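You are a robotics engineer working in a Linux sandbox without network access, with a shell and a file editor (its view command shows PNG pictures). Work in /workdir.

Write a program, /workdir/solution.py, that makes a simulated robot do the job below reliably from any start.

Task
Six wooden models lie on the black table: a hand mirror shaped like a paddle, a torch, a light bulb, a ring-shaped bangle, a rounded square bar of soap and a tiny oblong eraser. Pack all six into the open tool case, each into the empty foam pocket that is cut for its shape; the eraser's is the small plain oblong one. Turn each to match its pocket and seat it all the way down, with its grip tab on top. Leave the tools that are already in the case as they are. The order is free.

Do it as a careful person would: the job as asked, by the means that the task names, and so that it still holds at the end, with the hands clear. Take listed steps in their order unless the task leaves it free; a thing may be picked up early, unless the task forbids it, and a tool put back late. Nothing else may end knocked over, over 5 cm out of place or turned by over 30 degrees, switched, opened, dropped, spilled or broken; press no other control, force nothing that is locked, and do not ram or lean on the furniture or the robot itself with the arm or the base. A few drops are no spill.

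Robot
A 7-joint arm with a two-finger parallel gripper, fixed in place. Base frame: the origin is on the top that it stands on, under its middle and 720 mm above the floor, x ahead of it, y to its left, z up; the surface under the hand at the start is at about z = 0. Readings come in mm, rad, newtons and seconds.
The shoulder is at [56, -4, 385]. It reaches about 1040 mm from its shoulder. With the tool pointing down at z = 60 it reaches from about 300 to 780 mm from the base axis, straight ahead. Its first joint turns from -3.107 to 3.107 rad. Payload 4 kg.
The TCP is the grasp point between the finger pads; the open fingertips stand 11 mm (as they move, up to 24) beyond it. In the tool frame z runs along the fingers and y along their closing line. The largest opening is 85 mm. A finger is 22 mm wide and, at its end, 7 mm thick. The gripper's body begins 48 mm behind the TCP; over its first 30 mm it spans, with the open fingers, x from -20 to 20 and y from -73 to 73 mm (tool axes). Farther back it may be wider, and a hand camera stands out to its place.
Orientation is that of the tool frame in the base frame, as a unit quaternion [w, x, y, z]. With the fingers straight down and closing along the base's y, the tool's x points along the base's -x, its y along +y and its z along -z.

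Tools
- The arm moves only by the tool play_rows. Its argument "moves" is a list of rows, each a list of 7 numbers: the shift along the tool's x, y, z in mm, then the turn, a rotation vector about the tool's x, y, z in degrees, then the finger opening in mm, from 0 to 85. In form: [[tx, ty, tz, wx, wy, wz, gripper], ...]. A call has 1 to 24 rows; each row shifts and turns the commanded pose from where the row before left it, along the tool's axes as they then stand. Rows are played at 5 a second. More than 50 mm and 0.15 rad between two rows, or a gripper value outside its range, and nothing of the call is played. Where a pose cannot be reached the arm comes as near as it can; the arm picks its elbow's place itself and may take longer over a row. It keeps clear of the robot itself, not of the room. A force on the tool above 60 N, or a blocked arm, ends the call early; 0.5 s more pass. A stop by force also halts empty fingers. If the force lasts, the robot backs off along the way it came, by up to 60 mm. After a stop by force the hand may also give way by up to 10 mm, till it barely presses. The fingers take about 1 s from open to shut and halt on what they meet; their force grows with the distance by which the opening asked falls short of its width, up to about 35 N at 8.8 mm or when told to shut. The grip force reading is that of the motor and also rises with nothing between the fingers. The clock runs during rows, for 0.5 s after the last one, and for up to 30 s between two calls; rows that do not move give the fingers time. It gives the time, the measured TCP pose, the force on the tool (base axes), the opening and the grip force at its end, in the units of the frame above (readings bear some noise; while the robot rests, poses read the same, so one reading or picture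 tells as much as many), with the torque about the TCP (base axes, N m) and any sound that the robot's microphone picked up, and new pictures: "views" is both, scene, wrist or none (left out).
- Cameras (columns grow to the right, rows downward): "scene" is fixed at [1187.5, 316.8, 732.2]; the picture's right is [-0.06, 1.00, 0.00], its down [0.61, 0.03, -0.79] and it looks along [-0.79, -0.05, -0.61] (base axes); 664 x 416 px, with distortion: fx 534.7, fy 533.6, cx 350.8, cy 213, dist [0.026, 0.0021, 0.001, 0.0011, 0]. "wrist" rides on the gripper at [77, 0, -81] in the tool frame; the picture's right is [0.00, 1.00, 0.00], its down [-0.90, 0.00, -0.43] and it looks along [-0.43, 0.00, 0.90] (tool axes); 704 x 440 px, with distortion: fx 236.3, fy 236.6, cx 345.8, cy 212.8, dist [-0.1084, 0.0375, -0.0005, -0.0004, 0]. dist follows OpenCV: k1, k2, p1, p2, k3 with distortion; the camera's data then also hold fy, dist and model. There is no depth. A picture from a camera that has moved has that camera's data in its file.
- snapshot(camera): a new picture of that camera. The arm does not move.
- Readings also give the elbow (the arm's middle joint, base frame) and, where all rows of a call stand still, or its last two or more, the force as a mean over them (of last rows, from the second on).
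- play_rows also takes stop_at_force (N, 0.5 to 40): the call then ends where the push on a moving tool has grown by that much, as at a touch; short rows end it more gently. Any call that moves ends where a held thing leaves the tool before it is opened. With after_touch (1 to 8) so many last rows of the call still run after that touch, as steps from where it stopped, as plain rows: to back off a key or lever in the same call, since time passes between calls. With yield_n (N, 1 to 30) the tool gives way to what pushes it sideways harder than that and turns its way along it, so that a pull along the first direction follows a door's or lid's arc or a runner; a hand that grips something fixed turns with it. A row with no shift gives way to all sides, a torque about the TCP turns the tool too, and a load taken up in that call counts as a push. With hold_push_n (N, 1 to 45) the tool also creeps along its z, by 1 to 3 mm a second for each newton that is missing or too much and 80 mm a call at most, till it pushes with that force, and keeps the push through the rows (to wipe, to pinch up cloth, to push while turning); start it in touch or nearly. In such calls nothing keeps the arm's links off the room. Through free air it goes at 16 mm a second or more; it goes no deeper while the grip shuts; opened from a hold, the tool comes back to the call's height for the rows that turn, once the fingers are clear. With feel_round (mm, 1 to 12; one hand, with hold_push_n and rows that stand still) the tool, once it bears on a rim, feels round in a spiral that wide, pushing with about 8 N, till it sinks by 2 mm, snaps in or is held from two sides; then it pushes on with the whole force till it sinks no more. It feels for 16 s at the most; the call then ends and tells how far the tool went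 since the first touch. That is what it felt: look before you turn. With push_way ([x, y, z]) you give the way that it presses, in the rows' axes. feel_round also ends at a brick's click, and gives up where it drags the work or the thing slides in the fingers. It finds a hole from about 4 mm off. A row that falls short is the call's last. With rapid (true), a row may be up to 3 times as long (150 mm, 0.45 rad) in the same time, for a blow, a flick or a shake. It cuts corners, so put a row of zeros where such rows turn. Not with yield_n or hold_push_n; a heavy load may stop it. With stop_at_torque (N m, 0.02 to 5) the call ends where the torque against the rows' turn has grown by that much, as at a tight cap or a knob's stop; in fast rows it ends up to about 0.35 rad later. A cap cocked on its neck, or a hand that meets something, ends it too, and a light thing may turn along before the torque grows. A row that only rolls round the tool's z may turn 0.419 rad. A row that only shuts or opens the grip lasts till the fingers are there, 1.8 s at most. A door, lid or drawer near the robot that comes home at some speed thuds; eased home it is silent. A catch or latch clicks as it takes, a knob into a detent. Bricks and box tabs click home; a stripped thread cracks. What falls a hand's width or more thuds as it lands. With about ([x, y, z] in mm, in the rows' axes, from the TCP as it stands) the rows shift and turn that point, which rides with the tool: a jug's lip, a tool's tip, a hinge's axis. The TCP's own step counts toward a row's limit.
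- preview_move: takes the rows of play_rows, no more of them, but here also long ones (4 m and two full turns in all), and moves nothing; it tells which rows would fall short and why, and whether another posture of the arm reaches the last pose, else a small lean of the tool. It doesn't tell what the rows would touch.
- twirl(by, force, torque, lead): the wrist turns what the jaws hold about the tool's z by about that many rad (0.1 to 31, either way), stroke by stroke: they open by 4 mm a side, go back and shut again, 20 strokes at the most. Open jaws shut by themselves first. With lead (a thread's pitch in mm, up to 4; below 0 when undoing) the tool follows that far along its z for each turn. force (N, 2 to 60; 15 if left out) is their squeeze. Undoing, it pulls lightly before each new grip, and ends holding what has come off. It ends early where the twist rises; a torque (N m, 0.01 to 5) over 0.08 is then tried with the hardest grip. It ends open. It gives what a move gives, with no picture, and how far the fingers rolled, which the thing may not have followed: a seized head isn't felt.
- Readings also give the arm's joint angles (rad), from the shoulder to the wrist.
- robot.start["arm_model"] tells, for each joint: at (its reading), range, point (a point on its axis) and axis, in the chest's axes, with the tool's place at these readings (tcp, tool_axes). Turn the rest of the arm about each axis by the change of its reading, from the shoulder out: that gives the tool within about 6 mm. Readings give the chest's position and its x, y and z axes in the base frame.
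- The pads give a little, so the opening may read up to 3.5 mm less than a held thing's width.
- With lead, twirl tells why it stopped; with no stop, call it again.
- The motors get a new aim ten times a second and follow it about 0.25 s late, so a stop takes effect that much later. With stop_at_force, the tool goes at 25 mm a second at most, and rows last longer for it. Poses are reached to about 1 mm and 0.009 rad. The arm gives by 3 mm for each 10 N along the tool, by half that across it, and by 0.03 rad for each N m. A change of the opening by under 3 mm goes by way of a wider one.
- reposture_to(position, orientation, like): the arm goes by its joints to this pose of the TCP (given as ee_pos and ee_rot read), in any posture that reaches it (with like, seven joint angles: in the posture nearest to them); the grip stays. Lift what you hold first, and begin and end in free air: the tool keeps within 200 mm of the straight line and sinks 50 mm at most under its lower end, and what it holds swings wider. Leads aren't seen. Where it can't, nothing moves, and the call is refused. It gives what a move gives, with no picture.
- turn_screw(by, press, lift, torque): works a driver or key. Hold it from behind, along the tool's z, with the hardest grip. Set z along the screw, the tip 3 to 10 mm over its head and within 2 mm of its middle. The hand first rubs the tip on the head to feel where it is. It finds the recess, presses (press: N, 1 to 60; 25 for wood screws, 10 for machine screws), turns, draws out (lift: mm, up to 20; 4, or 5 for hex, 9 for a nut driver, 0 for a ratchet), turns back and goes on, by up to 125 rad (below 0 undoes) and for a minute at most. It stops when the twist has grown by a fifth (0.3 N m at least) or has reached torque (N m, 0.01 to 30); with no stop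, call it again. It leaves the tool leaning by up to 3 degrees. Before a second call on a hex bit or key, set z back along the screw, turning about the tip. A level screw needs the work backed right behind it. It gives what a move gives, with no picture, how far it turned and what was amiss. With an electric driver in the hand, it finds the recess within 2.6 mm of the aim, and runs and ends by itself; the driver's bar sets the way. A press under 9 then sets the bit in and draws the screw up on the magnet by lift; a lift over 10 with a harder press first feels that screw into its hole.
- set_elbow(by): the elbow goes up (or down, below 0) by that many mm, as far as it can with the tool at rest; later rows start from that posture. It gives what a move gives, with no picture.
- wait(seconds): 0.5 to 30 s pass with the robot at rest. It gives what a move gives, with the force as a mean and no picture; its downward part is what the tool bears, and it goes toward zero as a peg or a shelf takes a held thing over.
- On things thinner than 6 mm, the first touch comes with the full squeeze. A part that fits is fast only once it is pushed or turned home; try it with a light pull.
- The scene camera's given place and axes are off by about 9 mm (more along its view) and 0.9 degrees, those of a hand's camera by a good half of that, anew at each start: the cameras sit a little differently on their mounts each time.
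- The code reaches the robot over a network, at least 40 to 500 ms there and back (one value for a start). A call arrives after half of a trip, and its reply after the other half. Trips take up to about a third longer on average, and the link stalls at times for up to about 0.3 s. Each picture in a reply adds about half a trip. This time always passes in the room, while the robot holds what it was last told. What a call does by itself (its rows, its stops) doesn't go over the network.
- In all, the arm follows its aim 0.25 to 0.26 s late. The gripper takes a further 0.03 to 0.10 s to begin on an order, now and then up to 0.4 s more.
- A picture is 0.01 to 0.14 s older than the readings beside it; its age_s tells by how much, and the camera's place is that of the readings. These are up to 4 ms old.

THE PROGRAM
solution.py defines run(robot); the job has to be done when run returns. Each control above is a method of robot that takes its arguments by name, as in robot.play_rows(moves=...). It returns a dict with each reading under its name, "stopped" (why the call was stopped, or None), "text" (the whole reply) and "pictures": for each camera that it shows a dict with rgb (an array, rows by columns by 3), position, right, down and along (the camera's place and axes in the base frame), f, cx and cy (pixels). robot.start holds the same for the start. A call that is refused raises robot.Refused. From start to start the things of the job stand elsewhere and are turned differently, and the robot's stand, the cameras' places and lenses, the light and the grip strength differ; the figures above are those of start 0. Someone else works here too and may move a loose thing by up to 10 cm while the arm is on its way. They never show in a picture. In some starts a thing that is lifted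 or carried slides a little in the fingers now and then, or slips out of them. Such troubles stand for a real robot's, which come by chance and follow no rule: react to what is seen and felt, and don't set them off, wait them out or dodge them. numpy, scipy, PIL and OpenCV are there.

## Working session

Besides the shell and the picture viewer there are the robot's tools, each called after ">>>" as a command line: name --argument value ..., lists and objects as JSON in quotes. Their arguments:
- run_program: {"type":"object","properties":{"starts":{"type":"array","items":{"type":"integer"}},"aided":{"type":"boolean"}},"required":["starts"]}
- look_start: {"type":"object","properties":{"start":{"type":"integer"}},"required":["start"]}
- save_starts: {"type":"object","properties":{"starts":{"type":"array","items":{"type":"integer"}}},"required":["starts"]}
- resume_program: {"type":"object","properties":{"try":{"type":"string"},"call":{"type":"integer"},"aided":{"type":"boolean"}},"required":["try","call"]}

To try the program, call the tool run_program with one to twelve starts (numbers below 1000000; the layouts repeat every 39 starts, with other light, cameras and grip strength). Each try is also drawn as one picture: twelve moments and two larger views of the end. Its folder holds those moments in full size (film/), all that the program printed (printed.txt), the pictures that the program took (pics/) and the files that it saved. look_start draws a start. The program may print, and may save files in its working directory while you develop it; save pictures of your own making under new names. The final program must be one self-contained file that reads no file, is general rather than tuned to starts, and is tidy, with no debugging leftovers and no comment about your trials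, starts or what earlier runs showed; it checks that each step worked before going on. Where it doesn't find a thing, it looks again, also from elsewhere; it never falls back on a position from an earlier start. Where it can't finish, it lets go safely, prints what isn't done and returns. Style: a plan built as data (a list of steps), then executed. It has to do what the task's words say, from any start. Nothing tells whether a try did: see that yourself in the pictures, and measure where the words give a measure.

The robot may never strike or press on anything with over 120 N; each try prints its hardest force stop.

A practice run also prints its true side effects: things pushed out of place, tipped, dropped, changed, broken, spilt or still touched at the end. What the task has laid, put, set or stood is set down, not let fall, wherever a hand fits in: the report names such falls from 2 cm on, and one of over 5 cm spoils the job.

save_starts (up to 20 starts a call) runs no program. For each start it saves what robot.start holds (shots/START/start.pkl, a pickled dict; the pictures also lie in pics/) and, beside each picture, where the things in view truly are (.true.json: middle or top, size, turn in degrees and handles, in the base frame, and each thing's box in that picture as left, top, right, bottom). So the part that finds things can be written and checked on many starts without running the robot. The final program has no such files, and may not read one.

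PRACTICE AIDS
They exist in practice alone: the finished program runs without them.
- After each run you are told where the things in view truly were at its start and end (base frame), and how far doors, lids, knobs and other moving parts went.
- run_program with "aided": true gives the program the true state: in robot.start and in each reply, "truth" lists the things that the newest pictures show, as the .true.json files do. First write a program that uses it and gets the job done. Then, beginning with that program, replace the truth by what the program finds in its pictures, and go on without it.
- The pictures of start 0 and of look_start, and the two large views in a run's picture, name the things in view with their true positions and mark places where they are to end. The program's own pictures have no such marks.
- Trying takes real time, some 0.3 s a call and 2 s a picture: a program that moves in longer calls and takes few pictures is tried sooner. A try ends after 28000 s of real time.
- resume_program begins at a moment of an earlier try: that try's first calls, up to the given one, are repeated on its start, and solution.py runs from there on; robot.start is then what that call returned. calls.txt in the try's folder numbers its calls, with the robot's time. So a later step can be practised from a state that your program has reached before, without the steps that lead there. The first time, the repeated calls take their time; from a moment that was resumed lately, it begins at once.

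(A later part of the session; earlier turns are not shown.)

```bash
cd /workdir/dev; cat src/f_job.py
```

```text
# --------------------------------------------------------------------------------- the robot

class Arm:
    """Drives the robot and keeps its latest reading."""

    STILL = [0.0] * 6

    def __init__(self, robot):
        self.robot, self.reading = robot, robot.start
        self.aim, self.opening = self.tool, 85      # what the tool and the fingers were last told
        self.kinematics = Kinematics(robot.start)
        self.given_mount = inverse(self.tool) @ picture_pose(robot.start["pictures"]["wrist"])
        self.camera = Camera(self.given_mount)

    @property
    def tool(self):
        return tool_pose(self.reading)

    @property
    def joints(self):
        return np.array(self.reading["joint angles"])

    @property
    def gap(self):
        return self.reading["finger_gap"]

    def note(self, reading):
        self.reading = reading
        if reading["stopped"]:
            self.aim = self.tool
        return not reading["stopped"]

    def play(self, rows, **options):
        """Plays rows with the fingers as last told; True if nothing stopped them."""
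        moves = [[*map(float, row), float(self.opening)] for row in rows]
        return self.note(self.robot.play_rows(moves=moves, **options))

    def set_fingers(self, opening):
        if opening != self.opening:
            self.opening = min(opening, 85)
            self.play([self.STILL] * 2)

    def glide(self, target, step=8, **options):
        """Moves the tool straight to a pose, by this many mm a row; True if nothing stopped it."""
        way, self.aim = inverse(self.aim) @ target, target
        shift, turn = way[:3, 3], turn_vector(way)
        count = 1 + int(max(length(shift), 150 * length(turn)) / step)
        track = [pose(share * shift, share * turn) for share in np.linspace(0, 1, count + 1)]
        moves = [inverse(a) @ b for a, b in itertools.pairwise(track)]
        rows = [[*move[:3, 3], *np.degrees(turn_vector(move))] for move in moves] + [self.STILL]
        return all(self.play(rows[k:k + 24], **options) for k in range(0, len(rows), 24))

    def swing(self, joints):
        """Goes a short way by the joints; True if nothing stopped it."""
        tool = self.kinematics.forward(joints[None])[0][0]
        orientation = np.roll(Rotation.from_matrix(tool[:3, :3]).as_quat(), 1)
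        try:
            reading = self.robot.reposture_to(position=tool[:3, 3].tolist(), orientation=orientation.tolist(),
                                              like=joints.tolist())
        except self.robot.Refused:
            return self.glide(tool, 15)
        self.aim = tool
        return self.note(reading)

    def wrist_view(self):
        self.play([self.STILL], views="wrist")
        picture = self.reading["pictures"]["wrist"]
        carrier = pose(self.reading["ee_pos"], picture_pose(picture)[:3, :3] @ self.given_mount[:3, :3].T)
        return View(picture, self.camera, carrier, self.gap)

    def scene_view(self):
        picture = self.robot.snapshot(camera="scene")["pictures"]["scene"]
        return View(picture, Camera(np.eye(4)), picture_pose(picture))


# ----------------------------------------------------------------------------------- the job

# Places to look at, in the case's frame.
FOAM_MIDDLE = (20, 40, FOAM_TOP)
TABLE_SPOTS = [(60, 560, 0), (-40, 430, 0), (-250, 580, 0), (-470, 330, 0)]
OUTER_SPOTS = [(-520, 650, 0), (-500, 120, 0), (-200, 780, 0), (180, 760, 0), (240, 380, 0), (-200, 330, 0)]
NUDGES = [(0, 0), (0, 0), (2, 0), (-2, 0), (0, 2), (0, -2)]


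class Job:
    """The steps of the job. Each raises Setback if it has not worked."""

    def __init__(self, robot):
        self.arm = Arm(robot)
        self.planner = Planner(self.arm.kinematics)
        self.room = self.load = self.transfer = self.way_back = None
        self.close_views = []
        self.lost_at = {}

    # Moving and looking

    def travel(self, goals):
        """Goes to the first of these postures to which there is a clear route."""
        routes = (self.planner.route(self.room, self.arm.joints, goal, self.arm.gap, self.load) for goal in goals)
        route = next((route for route in routes if route is not None), None)
        if route is None:
            raise DeadEnd("the arm finds no clear way")
        for start, end in itertools.pairwise(route):
            for joints in np.linspace(start, end, 2 + int(np.abs(end - start).max() / 0.8))[1:]:
                self.check_move(self.arm.swing(joints))

    def check_move(self, finished):
        if self.load and self.arm.gap < min(1.0, self.transfer.grip.width - 4):
            shape, self.load = self.load.shape, None
            self.lost_at[shape] = self.arm.tool[:3, 3]
            raise Setback("it slipped out of the fingers")
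        if not finished:
            raise Setback(f"the arm was stopped ({self.arm.reading['stopped']})")

    def look(self, point, distance, slants, earlier=(), margin=25):
        """The earlier views and, for each slant from the vertical, a new one of the point."""
        views = list(earlier)
        for slant in slants:
            self.travel(self.planner.viewpoints(self.room, self.arm.joints, self.arm.camera.mount, point,
                                                distance, slant, views, margin)[:60:5])
            views.append(self.arm.wrist_view())
        return views

    def take_stock(self, views, level, wanted, worst_lie):
        """Finds the wanted models in the views, and others that have plainly left their places."""
        for shape, frame in self.room.models.items():
            if shape not in wanted and not level and frame[2, 3] < 100:
                fit = judge(views, partial(shape_edges, shape), frame, self.room)
                if fit.seen > 0.8 and fit.score < 0.3:
                    wanted = [*wanted, shape]
        found = find_models(wanted, views, self.room, level, worst_lie)
        self.room.models.update(found)
        return found

    def missing(self):
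        return [shape for shape in SHAPES if shape not in self.room.models]

    def unpacked(self):
        return [shape for shape in SHAPES if not (self.room and self.room.is_seated(shape))]

    # Finding the case and the models

    def spot_case(self):
        """Finds the case roughly, in the fixed camera's picture or else in the hand's."""
        for take_view in (self.arm.scene_view, self.arm.wrist_view):
            view = take_view()
            case, match = spot_case(view, flat_pose(400, 0, 0), 850, np.radians(np.arange(0, 360, 5)), 8)
            if match > 0.35:
                case = fit_case([view], case, (20, 20, 0.1, 1e-3, 1e-3, 0.05), (10, 8, 5), SHAPES).frame
                self.room = Room(case, self.room.models if self.room else ())
                return
        raise Setback("the case is not in sight")

    def measure_case(self):
        """Measures the case from several sides, and with it the hand camera's mount and colour cast."""
        self.arm.set_fingers(85)
        views = self.look(apply(self.room.case, FOAM_MIDDLE), 380, [0.25], margin=70)
        self.room.case, match = spot_case(views[0], self.room.case, 100, np.radians(np.arange(-6, 7, 1.5)), 4)
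        if match < 0.35:
            raise Setback("the hand's camera does not find the case")
        views = self.look(apply(self.room.case, FOAM_MIDDLE), 290, [0.55, 0.15, 0.55], views, margin=40)
        foam = apply(self.room.case, grid((-300, 195), (330, 240), 10, FOAM_TOP))
        red, _, blue = np.median(np.vstack([sample(view.rgb, view.project(foam))[view.shows(foam)]
                                            for view in views]), 0)
        self.arm.camera.blue_gain = red / blue
        for view in views:
            view.develop()
        for reaches in ((14, 12, 10, 8, 6), (4, 3, 2, 2)):
            fit = fit_case(views, self.room.case, (10, 10, 1, 0.004, 0.004, 0.05), reaches, self.unpacked(),
                           mount_spread=(5, 5, 6, 0.01, 0.01, 0.01))
            self.room.case = fit.frame
        if fit.score < GOOD_FIT:
            self.arm.camera.mount = self.arm.given_mount
            raise Setback("the pockets do not match the pictures")

    def survey_table(self):
        views = []
        for count, spot in enumerate(TABLE_SPOTS + OUTER_SPOTS, 1):
            views += self.look(apply(self.room.case, spot), 430, [0.3], views[-1:])[-1:]
            if count >= len(TABLE_SPOTS) and count % 2 == 0:
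                self.take_stock(views, 0, self.missing(), UPRIGHT)
                self.take_stock(views, 0, self.missing(), TIPPED)
                if not self.missing():
                    return

    def search(self, shape):
        """Looks for a model that is not where it was: near there first, then everywhere."""
        points = list(apply(self.room.case, [*TABLE_SPOTS, FOAM_MIDDLE, *OUTER_SPOTS]))
        if shape in self.lost_at:
            last = self.lost_at[shape]
            points = [last, *sorted(points, key=lambda point: length((point - last)[:2]))]
        for point in points:
            if shape in self.room.models:
                return
            self.arm.set_fingers(85)
            level = self.room.level_under(point)
            with suppress(DeadEnd):
                self.take_stock(self.look((*point[:2], level), 370, [0.25, 0.5]), level, [shape], ASKEW)
        if shape not in self.room.models:
            raise DeadEnd("it is nowhere to be seen")

    def inspect(self, shape):
        """Measures a model from close by."""
        point = self.lost_at[shape] = apply(self.room.models[shape], shape.centre)
        self.arm.set_fingers(85)
        self.close_views = []
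        for slants in ([0.5, 0.6], [0.3]):
            self.close_views = self.look(point, 185 + 0.4 * shape.radius, slants, self.close_views)
            if shape in self.take_stock(self.close_views, self.room.level_under(point), [shape], ASKEW):
                return
        del self.room.models[shape]
        raise Setback("it is no longer where it was")

    # Moving one model

    def choose_grip(self, shape):
        self.transfer = self.planner.next_transfer(self.room, shape)
        if not self.transfer:
            raise DeadEnd("no grip on it can be reached")

    def approach(self, shape):
        """Brings the open fingers in front of the model and sees that it is still there."""
        self.arm.set_fingers(self.transfer.grip.opening)
        self.travel([self.transfer.ready])
        views = [view.clear_of(self.room.without(shape)) for view in (self.arm.wrist_view(), *self.close_views)]
        frame = self.room.models[shape]
        fit = fit_model(shape, views[:1], frame, self.room, SLIDING)
        away = length(apply(fit.frame, shape.centre) - apply(frame, shape.centre))
        if fit.seen > 0.2 and (fit.score < 0.45 or away > 5):
            raise Setback("it has been moved")
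        self.room.models[shape] = fit_model(shape, views, frame, self.room).frame

    def grasp(self, shape):
        grip = self.transfer.grip
        target = self.room.models[shape] @ grip.reach
        self.check_move(self.arm.glide(target, 5, stop_at_force=12) or difference(self.arm.tool, target)[0] < 4)
        miss = (inverse(target) @ self.arm.tool)[:3, 3] * (1, 0, 1)
        self.arm.set_fingers(0)
        if not max(grip.width - 6, 1) < self.arm.gap < grip.width + 3:
            width = self.arm.gap
            self.arm.set_fingers(grip.opening)
            raise Setback(f"the fingers shut to {width:.0f} mm instead of {grip.width:.0f} mm")
        self.load = Load(shape, grip.hold @ pose(miss), grip.hold @ pose(miss))

    def lift(self, shape):
        tool, shifts = self.arm.tool, self.transfer.escape
        below = shifted(self.room.models.pop(shape), shifts[-1] * (1, 1, 0))
        self.way_back = None
        for shift in shifts if shifts[-1][:2].any() else shifts[-1:]:
            self.check_move(self.arm.glide(shifted(tool, shift)))
        below = below @ self.transfer.grip.reach @ inverse(self.transfer.grip.hold)
        self.way_back = replace(self.transfer, goal=inverse(self.room.case) @ below, hover=self.arm.joints)
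        self.measure_load()
        if difference(self.load.hold, self.transfer.grip.hold)[0] > 7:
            raise Setback("it has slid in the fingers")

    def measure_load(self):
        """Sees how the model sits in the fingers; returns the rest of the view."""
        view, load = self.arm.wrist_view(), self.load
        self.check_move(True)
        fit, slid = fit_held_model(load.shape, view.clear_of(self.room), view.carrier @ inverse(load.settled),
                                   self.room)
        load.hold = inverse(fit.frame) @ view.carrier
        if slid:
            load.settled = load.hold
        view.free &= ~view.cover(load.shape.parts, fit.frame)
        return view

    def carry(self, shape):
        self.travel([self.transfer.hover])

    def tool_over_goal(self, height):
        return raised(self.room.case @ self.transfer.goal @ self.load.hold, height)

    def track_case(self, views):
        """Corrects the case's pose by the pockets that these views show."""
        fit = fit_case(views, self.room.case, (1, 1, 0.2, 5e-4, 5e-4, 0.003), (6, 4, 3), self.unpacked())
        if fit.score < 0.4 and fit.seen > 0.1:
            case, _ = spot_case(views[0], self.room.case, 110, np.radians(np.arange(-21, 22, 1.5)), 4)
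            fit = fit_case(views, case, (8, 8, 0.2, 5e-4, 5e-4, 0.03), (12, 8, 6, 4, 3), self.unpacked())
        if fit.score > GOOD_FIT:
            self.room.move_case(fit.frame)

    def align(self, height):
        """Brings the model this high over its goal, measuring it and the pockets in the same pictures."""
        views = []
        for _ in range(3):
            views.append(self.measure_load())
            if self.transfer.goal[2, 3] > 100:
                self.track_case(views)
            target = self.tool_over_goal(height)
            close = np.less(difference(self.arm.tool, target), (3, 0.04)).all()
            self.arm.glide(target, 5, stop_at_force=8)
            self.check_move(True)
            if close:
                return

    def lower(self, nudge):
        """Lowers the model till it stands; returns how far that is above its goal."""
        seated = shifted(self.tool_over_goal(0), self.room.case[:3, :2] @ nudge)
        if any(nudge):
            self.arm.glide(raised(seated, self.arm.aim[2, 3] - seated[2, 3]))
        if self.arm.glide(raised(seated, 8), 2, stop_at_force=5):
            self.arm.glide(raised(seated, -12), 1, stop_at_force=5)
        self.check_move(True)
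        return self.arm.tool[2, 3] - seated[2, 3]

    def set_down(self, shape):
        """Sets the model down, afresh if it stops short; well inside its pocket it needs no third try."""
        depth = rise_over(shape, self.transfer.goal) - HOVER
        for count, nudge in enumerate(NUDGES):
            self.align(depth + 8)
            if self.lower(nudge) < (max(0.55 * depth, 10) if count else 5.5):
                return
            rise = self.tool_over_goal(depth + 12)[2, 3] - self.arm.aim[2, 3]
            self.check_move(self.arm.glide(raised(self.arm.aim, max(rise, 5))))
        raise Setback("it does not go all the way down")

    def release(self, shape):
        """Opens the fingers and draws them up along their pads."""
        frame = self.room.models[shape] = self.arm.tool @ inverse(self.load.hold)
        self.load = None
        self.arm.set_fingers(self.transfer.grip.width + 14)
        closing = self.arm.tool[:3, 1]
        upward = unit((0, 0, 1) - closing[2] * closing)
        self.check_move(self.arm.glide(shifted(self.arm.tool, rise_over(shape, frame) * upward)))

    def confirm(self, shape):
        """Sees from two sides how the model has come to lie."""
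        frame = self.room.models[shape]
        if frame[2, 3] > 100:
            self.arm.set_fingers(85)
            views = self.look(apply(frame, shape.centre), 200, [0.5], [self.arm.wrist_view()])
            fit = fit_model(shape, [view.clear_of(self.room.without(shape)) for view in views], frame, self.room)
            self.room.models[shape] = fit.frame
            if fit.score < GOOD_FIT:
                self.lost_at[shape] = self.room.models.pop(shape)[:3, 3]
            if not self.room.is_seated(shape):
                raise Setback("it is not all the way down in its pocket")

    def recover(self):
        """After a setback: sets down what is held, if possible where it came from, and backs away."""
        if self.load and self.way_back:
            self.transfer, self.way_back = self.way_back, None
            with suppress(Setback):
                self.check_move(self.arm.glide(raised(self.arm.aim, 30), stop_at_force=10))
                self.carry(self.load.shape)
        if self.load:
            drop = self.arm.tool[2, 3] - self.room.level_under(self.arm.tool[:3, 3])
            self.arm.glide(raised(self.arm.aim, -drop), 2, stop_at_force=5)
            self.release(self.load.shape)
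        elif self.room and self.room.clearance(self.arm.tool[None], hand_balls(85))[0] < 10:
            ways_out = np.array([self.arm.aim @ STANDOFF, raised(self.arm.aim, 55), self.arm.aim])
            self.arm.glide(ways_out[self.room.clearance(ways_out, hand_balls(85)).argmax()], stop_at_force=10)

    # Finishing

    def review(self):
        """Looks over the case; a model that is not as it was left counts as unpacked again."""
        self.arm.set_fingers(85)
        views = self.look(apply(self.room.case, FOAM_MIDDLE), 300, [0.15, 0.45])
        for shape in set(SHAPES) - set(self.unpacked()):
            fit = fit_model(shape, views, self.room.models[shape], self.room)
            if fit.score < GOOD_FIT or np.greater(difference(fit.frame, self.room.models[shape]), (6, 0.15)).any():
                with suppress(Setback):
                    self.confirm(shape)

    def withdraw(self):
        self.look(apply(self.room.case, (0, 200, FOAM_TOP)), 380, [0.2], margin=60)


# ---------------------------------------------------------------------------------- the plan

@dataclass
class Task:
    name: str
    steps: list
    shape: Shape = None         # the model that the steps pack
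    attempts: int = 3
    essential: bool = False     # nothing can follow if it fails


MOVE_MODEL = [Job.search, Job.inspect, Job.choose_grip, Job.approach, Job.grasp, Job.lift, Job.carry,
              Job.set_down, Job.release, Job.confirm]
PACKING = [Task(f"pack the {shape.name}", MOVE_MODEL, shape, attempts=8) for shape in SHAPES]
PLAN = [
    Task("find the case", [Job.spot_case, Job.measure_case], essential=True),
    Task("survey the table", [Job.survey_table]),
    *PACKING,
    Task("check the case", [Job.review]),
    *PACKING,                   # whatever is still not in its pocket
    Task("withdraw", [Job.withdraw]),
]


def perform(job, task):
    """Goes through a task's steps, afresh after each setback; True once it is done."""
    subject = [task.shape] if task.shape else []
    for _ in range(task.attempts):
        try:
            for step in task.steps:
                if task.shape and step is not Job.confirm and job.room.is_seated(task.shape):
                    return True
                step(job, *subject)
            if not task.shape or job.room.is_seated(task.shape):
                return True
        except (Setback, job.arm.robot.Refused) as setback:
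            print(f"{task.name}: {setback}")
            with suppress(Setback, job.arm.robot.Refused):
                job.recover()
            if isinstance(setback, DeadEnd) and task.shape:
                break
    return False


def run(robot):
    job = Job(robot)
    for task in PLAN:
        if not perform(job, task) and task.essential:
            break
    left = [shape.name for shape in job.unpacked()]
    print(f"Not packed: {', '.join(left)}." if left else "All six models are in their pockets.")
```

```bash
cd /workdir/dev; cat wrap.py drop.py; echo ------; cat lib.py rp.py ep.py; echo -----; cat t13.py t3.py t12.py
```

```text
# ======================================================================= development wrapper
import pickle as _pickle, time as _time, traceback as _tb
_NAMES={'mirror':'wooden hand mirror','torch':'wooden torch','soap':'wooden soap bar','eraser':'wooden eraser','bulb':'wooden light bulb','bangle':'wooden bangle'}
_MID={'mirror':18,'torch':29,'soap':19.5,'eraser':15.5,'bulb':38,'bangle':16}
_LOG=[];_TXT=[]
def _note(*a): _TXT.append(f'[{len(_LOG)-1}] '+' '.join(map(str,a)))
def _r(v,n=1): return np.round(np.asarray(v,float),n).tolist()
def _err(A,B):
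    D=inverse(B)@A;return _r(np.r_[D[:3,3],np.degrees(turn_vector(D))])
def _truth(name):
    for _,_,r in _LOG[::-1]:
        if r.get('pictures'):
            return next((x for x in r.get('truth') or [] if x['name']==name),None)
def _vs(shape,F):
    t=_truth(_NAMES[shape.name]);c=apply(F,(0,0,_MID[shape.name]))
    if not t: return f'at {_r(c,0)} yaw {np.degrees(yaw_of(F)):.0f} tilt {np.degrees(tilt_of(F)):.1f}'
    return f"est-true {_r(c-t['centre'])} yaw {(np.degrees(yaw_of(F))-t['yaw']+45)%90-45:.1f} tilt {np.degrees(tilt_of(F)):.1f}/{t['tilt']} true {t['centre']} z {t['foot_top_z']}"
class _Rec:
    def __init__(s,robot): s._r=robot;s.start=robot.start;s.Refused=robot.Refused;s._keep('start',{},robot.start)
    def _keep(s,n,k,r):
        r=dict(r);r['pictures']={c:{**{a:b for a,b in p.items() if a!='rgb'},'png':cv2.imencode('.png',np.asarray(p['rgb']))[1]} for c,p in (r.get('pictures') or {}).items()}
        _LOG.append((n,k,r))
    def __getattr__(s,n):
        def f(**k):
            try: r=getattr(s._r,n)(**k)
            except s.Refused as e:
                _LOG.append((n,k,{'refused':str(e)}));_note('REFUSED',n,e);raise
            s._keep(n,k,r)
            for l in r['text'].split('\n'):
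                if 'sound' in l or 'heard' in l: _note('SOUND',l)
            if r.get('stopped'): _note('stopped',n,'touch' if 'as much as was asked' in r['stopped'] else r['stopped'],'F',r.get('wrist_force'),'gap',r.get('finger_gap'))
            if n=='reposture_to' and np.abs(np.subtract(r['joint angles'],k['like'])).max()>.15: _note('QERR',_r(np.subtract(r['joint angles'],k['like']),2))
            return r
        return f
def _spy(name,after=None):
    g=getattr(Job,name)
    def f(job,*a,**k):
        t=_time.process_time()
        try: out=g(job,*a,**k)
        except Setback as e: _note('SETBACK',name,e);raise
        _note(name,a[0].name if a and isinstance(a[0],Shape) else '',f"t={job.arm.reading['time_s']:.0f} cpu={_time.process_time()-t:.1f}",after(job,*a) if after else '')
        return out
    f.__name__=name;setattr(Job,name,f);return f
def _case(job):
    t=_truth('mirror pocket')
    return (_err(job.room.case,flat_pose(*t['top'][:2],np.radians(t['yaw']))@flat_pose(6,96.8,0)) if t else _err(job.room.case,np.eye(4))),'mount',_err(job.arm.camera.mount,job.arm.given_mount)
def _model(job,sh): return _vs(sh,job.room.models[sh]) if sh in job.room.models else None
def _grip(job,sh):
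    t=job.transfer;g=t.grip;h=inverse(sh.tab)@g.hold
    return f"w={g.width:.0f} lean={np.degrees(np.arcsin(h[2,0])):.0f} twist={difference(g.hold,g.reach)[1]:.1f} esc={_r(t.escape[-1],0)} goal={_r(t.goal[:3,3],0)} tilt={np.degrees(tilt_of(t.goal)):.0f} ready={_r(t.ready)} hover={_r(t.hover)}"
_SP={'spot_case':_case,'measure_case':_case,'survey_table':lambda j:[s.name for s in j.missing()],'inspect':_model,'choose_grip':_grip,'approach':_model,
 'grasp':lambda j,s:(j.arm.gap,j.arm.reading['finger_force'],j.arm.reading['wrist_force']),
 'measure_load':lambda j:(_err(inverse(j.load.hold)@j.transfer.grip.hold@pose((0,0,16)),pose((0,0,16))),_vs(j.load.shape,j.arm.tool@inverse(j.load.hold)),j.arm.gap,_HELD[0]),
 'align':lambda j,s:(_case(j)[0],round(float(_LAST[0]),2)),'lower':lambda j,*s:(_err(j.arm.tool@inverse(j.load.hold),j.room.case@j.transfer.goal),j.arm.reading['wrist_force']),
 'confirm':lambda j,s:(_model(j,s),'seat',_err(j.room.models[s],j.room.case@j.transfer.goal),round(float(_LAST[0]),2)),'recover':None,'review':None,'search':None}
_NEW={n:_spy(n,a) for n,a in _SP.items() if hasattr(Job,n)}
for _t in globals().get('PLAN',[]): _t.steps[:]=[_NEW.get(s.__name__,s) for s in _t.steps]
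_LAST=[0];_refine=refine
def refine(*a,**k):
    f=_refine(*a,**k);_LAST[0]=f.score;return f
_HELD=[0];_fit_held=fit_held_model
def fit_held_model(*a):
    f,s=_fit_held(*a);_HELD[0]=f'{f.score:.2f}/{f.seen:.1f}'+' SLID'*s;return f,s
_run=run
def run(robot):
    try: _run(_Rec(robot))
    except Exception: _note(_tb.format_exc());print(_tb.format_exc()[-600:])
    finally:
        _pickle.dump(_LOG,open('log.pkl','wb'));open('notes.txt','w').write('\n'.join(_TXT)+'\n')

# ======================================================================= development: own drops, to practise recovery
_carry=Job.carry;_DROPPED=set();_RNG=[]
def carry_and_drop(job,shape):
    if shape in _DROPPED or job.transfer.goal[2,3]<100: return _carry(job,shape)
    if not _RNG: _RNG.append(np.random.default_rng(int(abs(_LOG[0][2]['pictures']['scene']['position'][0])*1000)))
    _DROPPED.add(shape)
    route=job.planner.route(job.room,job.arm.joints,job.transfer.hover,job.arm.gap,job.load)
    path=np.vstack([np.linspace(a,b,2+int(np.abs(b-a).max()/.05)) for a,b in itertools.pairwise(route)])
    job.travel([path[int(_RNG[0].uniform(.25,1)*(len(path)-1))]])
    _note('DROP',shape.name,_r(apply(inverse(job.room.case),job.arm.tool[:3,3]),0))
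    job.arm.set_fingers(job.transfer.grip.width+12);job.arm.set_fingers(0);job.check_move(True)
carry_and_drop.__name__='carry'
MOVE_MODEL[MOVE_MODEL.index(_carry)]=carry_and_drop
_print=print
def print(*a):
    if 'slipped' not in str(a[0]): _print(*a)
------
import glob,pickle,time,json,os
for f in sorted(glob.glob(os.path.dirname(os.path.abspath(__file__))+'/src/*.py')): exec(compile(open(f).read(),f,'exec'))
from ld import load
from mont import mont
np.set_printoptions(suppress=True,linewidth=200,precision=2)
def err(A,B):
    D=inverse(B)@A;return np.r_[D[:3,3],np.degrees(turn_vector(D))]
def mkview(r,cam,m0):
    p=r['pictures']['wrist'];return View(p,cam,pose(r['ee_pos'],picture_pose(p)[:3,:3]@m0[:3,:3].T),r['finger_gap'])
def mount0(r): return inverse(tool_pose(r))@picture_pose(r['pictures']['wrist'])
def draw(view,edges,frame,size=(400,300),room=None,zoom=None):
    P=np.vstack([e[0] for e in edges]);u=view.project(apply(frame,P));u=np.clip(u,0,view.rgb.shape[1::-1]);c=(u.min(0)+u.max(0))/2;k=zoom or min(np.array(size)/(np.ptp(u,axis=0)*1.25+16))
    M=np.array([[k,0,size[0]/2-c[0]*k],[0,k,size[1]/2-c[1]*k]]);im=cv2.warpAffine(view.rgb.astype(np.uint8)[...,::-1],M,size,flags=cv2.INTER_CUBIC)
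    for p,_,l in edges:
        W=apply(frame,p)
        for q,s in zip(view.project(W)*k+M[:,2],view.shows(W,room)): cv2.circle(im,(int(q[0]*8),int(q[1]*8)),9,(255,80,0) if not s else (0,0,255) if l=='wood' else (0,255,0),-1,cv2.LINE_AA,3)
    return im
from lib import *
import lib,re
S={s.name:s for s in SHAPES}
NAMES={'mirror':'wooden hand mirror','torch':'wooden torch','soap':'wooden soap bar','eraser':'wooden eraser','bulb':'wooden light bulb','bangle':'wooden bangle'}
def log(run):
    L=pickle.load(open(f'../runs/{run}/log.pkl','rb'))
    for _,_,r in L:
        for p in (r.get('pictures') or {}).values(): p['rgb']=cv2.imdecode(p.pop('png'),1)
    return L
def notes(run): return [(int(m[1]),m[2]) for l in open(f'../runs/{run}/notes.txt') if (m:=re.match(r'\[(\d+)\] (.*)',l))]
def eps(name=None,files=None):
    E=[e for f in files or sorted(glob.glob('ep?.pkl')) for e in pickle.load(open(f,'rb')) if name in (None,e['shape'])]
    for e in E:
        e['shape']=S[e['shape']]
        for v in e['tv']+[h[1] for h in e['hand']]: v.rgb=np.float32(v.rgb);v.develop()
    return E
"""episodes from logs: per run camera, case; per grasp: table views, in-hand views"""
from rp import *
import ast
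def setup(run):
    L=log(run);N=notes(run);m0=mount0(L[0][2]);cam=Camera(m0)
    end=next(i for i,t in N if t.startswith('measure_case'))
    idx=[i for i in range(1,end+1) if 'wrist' in (L[i][2].get('pictures') or {})][-4:]
    t=next(x for i in idx for x in L[i][2]['truth'] if x['name']=='mirror pocket')
    case=flat_pose(*t['top'][:2],np.radians(t['yaw']))@flat_pose(6,96.8,0)
    views=[mkview(L[i][2],cam,m0) for i in idx]
    foam=apply(case,grid((-300,195),(330,240),10,FOAM_TOP))
    red,_,blue=np.median(np.vstack([sample(v.rgb,v.project(foam))[v.shows(foam)] for v in views]),0);cam.blue_gain=red/blue
    for v in views: v.develop()
    for reaches in ((14,12,10,8,6),(4,3,2,2)): case=fit_case(views,case,(10,10,1,.004,.004,.05),reaches,SHAPES,mount_spread=(5,5,6,.01,.01,.01)).frame
    return L,N,m0,cam,case
def pics(L,a,b): return [i for i in range(a+1,b+1) if 'wrist' in (L[i][2].get('pictures') or {})]
def tr(L,i,sh): return next((x for x in L[i][2].get('truth') or [] if x['name']==NAMES[sh.name]),None)
def episodes(run):
    L,N,m0,cam,case=setup(run);room=Room(case);E=[];prev=0;e=None
    for i,t in N:
        w=t.split()
        if w[0]=='inspect': e=dict(run=run,shape=S[w[1]],table=pics(L,prev,i),hand=[])
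        elif w[0]=='choose_grip': e['grip']=' '.join(w[4:7])
        elif w[0]=='approach': e['table']+=pics(L,prev,i)
        elif w[0]=='grasp':
            e['tool']=tool_pose(L[i][2]);e['gi']=i
            e['tv']=[mkview(L[k][2],cam,m0) for k in e['table']]
            f=find_models([e['shape']],e['tv'][:-1],room,0,False)
            if e['shape'] in f and 'twist=0.0' in e['grip']:
                e['frame']=fit_model(e['shape'],e['tv'],f[e['shape']],room).frame;e['room']=room;E.append(e)
        elif w[0]=='measure_load' and 'done' not in e: e['hand'].append((i,mkview(L[i][2],cam,m0),tr(L,i,e['shape'])))
        elif w[0]=='lower': e['done']=1
        if w[0] not in('REFUSED','QERR','SOUND','stopped'): prev=i
    return E
if __name__=='__main__':
    import sys
    E=[e for r in sys.argv[2:] for e in episodes(r)]
    for e in E:
        e['shape']=e['shape'].name
        for v in e['tv']+[h[1] for h in e['hand']]:
            v.rgb=v.rgb.astype(np.uint8);del v.wood,v.solid,v.shade,v.free
    pickle.dump(E,open(sys.argv[1],'wb'));print(len(E))
-----
"""t13 run:call:shape ... : replay the inspection that ended at that call and draw it"""
from ep import *
import sys
C={};ims=[];labs=[]
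def insp(run,i):
    L,N,m0,cam,case=C.get(run) or C.setdefault(run,setup(run))
    prev=max(k for k,t in N if k<i and t.split()[0] not in('REFUSED','QERR','SOUND','stopped'))
    return [mkview(L[k][2],cam,m0) for k in pics(L,prev,i)],Room(case),L
if __name__=='__main__':
  for a in sys.argv[1:]:
    run,i,n,*more=a.split(':');sh=S[n];V,room,L=insp(run,int(i));t=tr(L,int(i),sh)
    F=find_models([sh],V,room,room.level_under(np.array(t['centre'])),TIPPED if t['centre'][2]<100 else ASKEW).get(sh,pose(t['centre']))
    V+=[mkview(L[int(k)][2],C[run][3],C[run][2]) for k in more]
    for v in V: ims.append(draw(v,shape_edges(sh,v,F),F,(300,240),room));labs.append(f"{run[9:]}:{i} {np.degrees(tilt_of(F)):.0f}/{t['tilt']} {judge([v],partial(shape_edges,sh),F,room).score:.2f}")
  mont(ims,5,'m1.png',1,labs)
from lib import *
from tab import truth,casepose
import sys
NAMES={'mirror':'wooden hand mirror','torch':'wooden torch','soap':'wooden soap bar','eraser':'wooden eraser','bulb':'wooden light bulb','bangle':'wooden bangle'}
def trueroom(s):
    T=truth(s);th,R,t=casepose(T)
    return Room(flat_pose(*t,th),{sh:flat_pose(*T[NAMES[sh.name]]['centre'][:2],np.radians(T[NAMES[sh.name]]['yaw']+90*(sh.name=='eraser'))) for sh in SHAPES})
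def desc(sh,g):
    h=inverse(sh.tab)@g.hold
    return f"{'E' if g.width>10 else 'S'}{np.degrees(np.arcsin(h[2,0])):.0f}"+('tw' if difference(g.hold,g.reach)[1]>.01 else '')
if __name__=='__main__':
  for s in map(int,sys.argv[1:]) if sys.argv[1:] else range(28):
    st=pickle.load(open(f'../shots/{s}/start.pkl','rb'));K=Kinematics(st);P=Planner(K);room=trueroom(s);q=np.array(st['joint angles']);m=mount0(st);out=[];t0=time.time()
    def go(goal,gap,room,load=None):
        global q
        r=P.route(room,q,goal,gap,load);q=goal
        return 'X' if r is None else str(len(r)-2)
    out.append(go(P.viewpoints(room,q,m,apply(room.case,(0,60,209)),340,.25,[],60)[0],85,room))
    for sh in SHAPES:
      for k in range(3):
        F=room.models[sh];V=P.viewpoints(room,q,m,apply(F,sh.centre),215,.55,[],25)
        a=go(V[0],85,room)
        t=P.next_transfer(room,sh)
        if t is None: out.append(sh.name[:3]+':NONE');break
        a+=go(t.ready,t.grip.opening,room)
        q=K.follow(q[None],shifted(F@t.grip.reach,t.escape[-1])[None],8)[0][0]
        a+=go(t.hover,t.grip.width,room.without(sh),Load(sh,t.grip.hold))
        room.models[sh]=room.case@t.goal
        e=length(t.escape[-1][:2])
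        out.append(f"{sh.name[:3]}:{desc(sh,t.grip)}{'>%d'%round(e) if e else ''}/{a}"+('*' if t.goal[2,3]<100 else ''))
        if t.goal[2,3]>100: break
    print(s,' '.join(out),round(time.time()-t0),flush=True)
from rp import *
for sh in SHAPES:
    t=time.time();G=grips_on(sh);st=stages(sh)
    print(sh.name,len(G),sum(g.packs for g in G),round(time.time()-t,1),'rests',[round(np.degrees(tilt_of(r))) for r in sh.rests],'tilts',[round(np.degrees(tilt_of(r))) for r in sh.tilts])
    print('   ',[(round(np.degrees(tilt_of(f))),len(g),len(o),round(np.degrees(min(o.values())/3)),sum(v==min(o.values()) for v in o.values())) for f,g,o in st if o])
```

```bash
cd /workdir/dev; export OMP_NUM_THREADS=1 OPENBLAS_NUM_THREADS=1; cp -r src old/src2; time python t13.py 007_start1:88:bulb 007_start2:59:bulb 007_start14:59:bulb; grep -h "inspect" ../runs/007_start*/notes.txt | grep -v "tilt 0.[0-9]/0" | sed -E 's/true \[[^]]*\] z.*//' | cut -c1-120; cat mont.py
```

```text
[35] inspect bulb t=80 cpu=5.8 est-true [0.6, 0.0, -0.2] yaw -0.4 tilt 2.9/2 
[60] inspect bulb t=133 cpu=15.2 est-true [0.2, 0.4, 2.1] yaw 0.6 tilt 109.0/110 
[88] inspect bulb t=199 cpu=6.6 est-true [7.0, 3.8, -14.4] yaw 5.7 tilt 135.3/72 
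[115] inspect bulb t=256 cpu=5.9 est-true [0.5, 0.0, -0.5] yaw -0.2 tilt 2.3/2 
[202] inspect torch t=444 cpu=0.8 est-true [-0.9, 0.1, 0.2] yaw -1.1 tilt 23.5/20 
[237] inspect mirror t=513 cpu=15.2 est-true [-0.2, 0.2, -1.3] yaw -0.4 tilt 14.0/14 
[293] inspect soap t=638 cpu=12.3 est-true [-0.9, -0.9, 0.0] yaw -0.6 tilt 36.5/36 
[351] inspect bangle t=790 cpu=0.9 est-true [0.1, 0.1, 1.7] yaw 1.7 tilt 13.0/12 
[443] inspect torch t=985 cpu=0.8 est-true [-0.0, 0.5, 0.7] yaw -0.3 tilt 18.2/20 
[34] inspect bulb t=79 cpu=0.7 est-true [0.1, 0.1, 0.4] yaw -0.4 tilt 2.4/2 
[59] inspect bulb t=130 cpu=8.0 est-true [-16.7, 12.4, -17.0] yaw -22.8 tilt 125.0/49 
[36] inspect bulb t=95 cpu=0.6 est-true [0.0, 1.0, -0.4] yaw -0.6 tilt 3.4/2 
[59] inspect bulb t=174 cpu=7.8 est-true [-3.6, -0.6, -10.4] yaw -2.5 tilt 114.4/74 
[90] inspect bulb t=254 cpu=5.9 est-true [0.5, 1.2, 0.7] yaw -1.2 tilt 91.9/93 
[110] inspect bulb t=313 cpu=13.4 est-true [1.2, 0.9, 0.1] yaw -1.3 tilt 91.8/93 
[125] inspect bulb t=361 cpu=13.0 est-true [1.0, 0.9, 0.2] yaw -1.3 tilt 92.2/93 
[139] inspect bulb t=408 cpu=13.0 est-true [1.3, 0.9, 0.1] yaw -1.3 tilt 92.1/93 
[154] inspect bulb t=456 cpu=11.7 est-true [1.1, 1.0, 0.3] yaw -1.3 tilt 92.2/93 
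[169] inspect bulb t=502 cpu=10.9 est-true [1.2, 1.1, 0.0] yaw -1.3 tilt 92.2/93 
[217] inspect torch t=647 cpu=3.7 est-true [-1.5, 0.0, 1.9] yaw 0.5 tilt 114.2/117 
[232] inspect torch t=685 cpu=2.6 est-true [-0.5, 0.5, 1.4] yaw -0.6 tilt 115.2/117 
[250] inspect torch t=734 cpu=2.4 est-true [-0.9, -0.5, 1.4] yaw -0.2 tilt 112.7/117 
[265] inspect torch t=770 cpu=2.4 est-true [-0.7, 0.2, 1.2] yaw -0.1 tilt 115.3/117 
[279] inspect torch t=804 cpu=2.9 est-true [-0.5, 0.5, 1.3] yaw -0.5 tilt 115.4/117 
[294] inspect torch t=842 cpu=2.8 est-true [-0.4, 0.3, 1.2] yaw -0.2 tilt 115.7/117 
[308] inspect torch t=876 cpu=2.4 est-true [-0.6, 0.1, 1.3] yaw -0.3 tilt 115.0/117 
[467] inspect bangle t=1273 cpu=4.7 est-true [-0.3, -0.1, 1.4] yaw -1.2 tilt 163.5/164 
[497] inspect bangle t=1349 cpu=8.9 est-true [-0.6, 0.7, -0.8] yaw -0.2 tilt 89.7/90 
[582] inspect bulb t=1579 cpu=10.2 est-true [0.7, 1.3, 0.8] yaw -1.1 tilt 92.1/93 
[595] inspect bulb t=1618 cpu=5.0 est-true [0.8, 1.1, 0.8] yaw -1.4 tilt 93.6/93 
[610] inspect bulb t=1659 cpu=5.8 est-true [0.7, 1.0, 1.1] yaw -1.3 tilt 93.4/93 
[625] inspect bulb t=1700 cpu=5.5 est-true [0.6, 1.0, 0.9] yaw -1.4 tilt 93.7/93 
[640] inspect bulb t=1740 cpu=5.6 est-true [0.7, 1.1, 0.9] yaw -1.4 tilt 93.7/93 
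[655] inspect bulb t=1781 cpu=5.2 est-true [0.5, 1.0, 0.7] yaw -1.4 tilt 93.7/93 
[670] inspect bulb t=1821 cpu=5.5 est-true [0.6, 1.0, 0.8] yaw -1.4 tilt 93.6/93 
[685] inspect bulb t=1862 cpu=6.8 est-true [0.7, 1.3, 0.9] yaw -1.3 tilt 93.6/93 
[698] inspect torch t=1900 cpu=2.2 est-true [-0.3, 0.1, 1.4] yaw 0.0 tilt 113.6/117 
[715] inspect torch t=1943 cpu=2.5 est-true [-0.8, -0.1, 1.3] yaw 0.2 tilt 115.4/117 
[729] inspect torch t=1977 cpu=2.9 est-true [-0.3, 0.1, 1.3] yaw -0.4 tilt 115.3/117 
[743] inspect torch t=2011 cpu=3.1 est-true [-1.2, 0.7, 1.4] yaw -0.5 tilt 115.2/117 
[757] inspect torch t=2045 cpu=3.2 est-true [-0.5, 0.7, 1.4] yaw -0.6 tilt 115.5/117 
[771] inspect torch t=2079 cpu=3.1 est-true [-0.2, 0.4, 1.3] yaw -0.5 tilt 115.6/117 
[785] inspect torch t=2114 cpu=3.1 est-true [-0.3, 0.2, 1.4] yaw -0.5 tilt 115.3/117 
[799] inspect torch t=2149 cpu=2.6 est-true [-0.8, 0.3, 1.3] yaw -0.2 tilt 115.5/117 
[813] inspect bangle t=2181 cpu=7.0 est-true [-0.1, 0.8, -0.2] yaw 0.2 tilt 89.9/90 
[40] inspect bulb t=99 cpu=6.7 est-true [-0.0, -0.1, 0.7] yaw -0.3 tilt 2.6/2 
[64] inspect bulb t=166 cpu=5.0 est-true [-0.1, 0.2, 0.8] yaw -0.6 tilt 75.7/74 
[91] SETBACK inspect the arm finds no clear way
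[91] SETBACK inspect the arm finds no clear way
[91] SETBACK inspect the arm finds no clear way
[91] SETBACK inspect the arm finds no clear way
[91] SETBACK inspect the arm finds no clear way
[91] SETBACK inspect the arm finds no clear way
[91] SETBACK inspect the arm finds no clear way
[91] SETBACK inspect the arm finds no clear way
[91] SETBACK inspect the arm finds no clear way
[91] SETBACK inspect the arm finds no clear way
[91] SETBACK inspect the arm finds no clear way
[91] SETBACK inspect the arm finds no clear way
import sys,cv2,numpy as np
def mont(files,cols,out,scale=1.0,labels=None):
    ims=[cv2.imread(f) if isinstance(f,str) else f for f in files]
    ims=[cv2.resize(i,None,fx=scale,fy=scale,interpolation=cv2.INTER_AREA if scale<1 else cv2.INTER_CUBIC) for i in ims]
    h=max(i.shape[0] for i in ims);w=max(i.shape[1] for i in ims)
    rows=(len(ims)+cols-1)//cols
    M=np.zeros((rows*h,cols*w,3),np.uint8)
    for k,i in enumerate(ims):
        if i.ndim==2:i=cv2.cvtColor(i,cv2.COLOR_GRAY2BGR)
        i=i.copy()
        if labels: cv2.putText(i,str(labels[k]),(4,16),0,.55,(0,255,255),2)
        M[k//cols*h:k//cols*h+i.shape[0],k%cols*w:k%cols*w+i.shape[1]]=i
    cv2.imwrite(out,M)
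real	0m49.623s
user	0m48.791s
sys	0m0.522s
```

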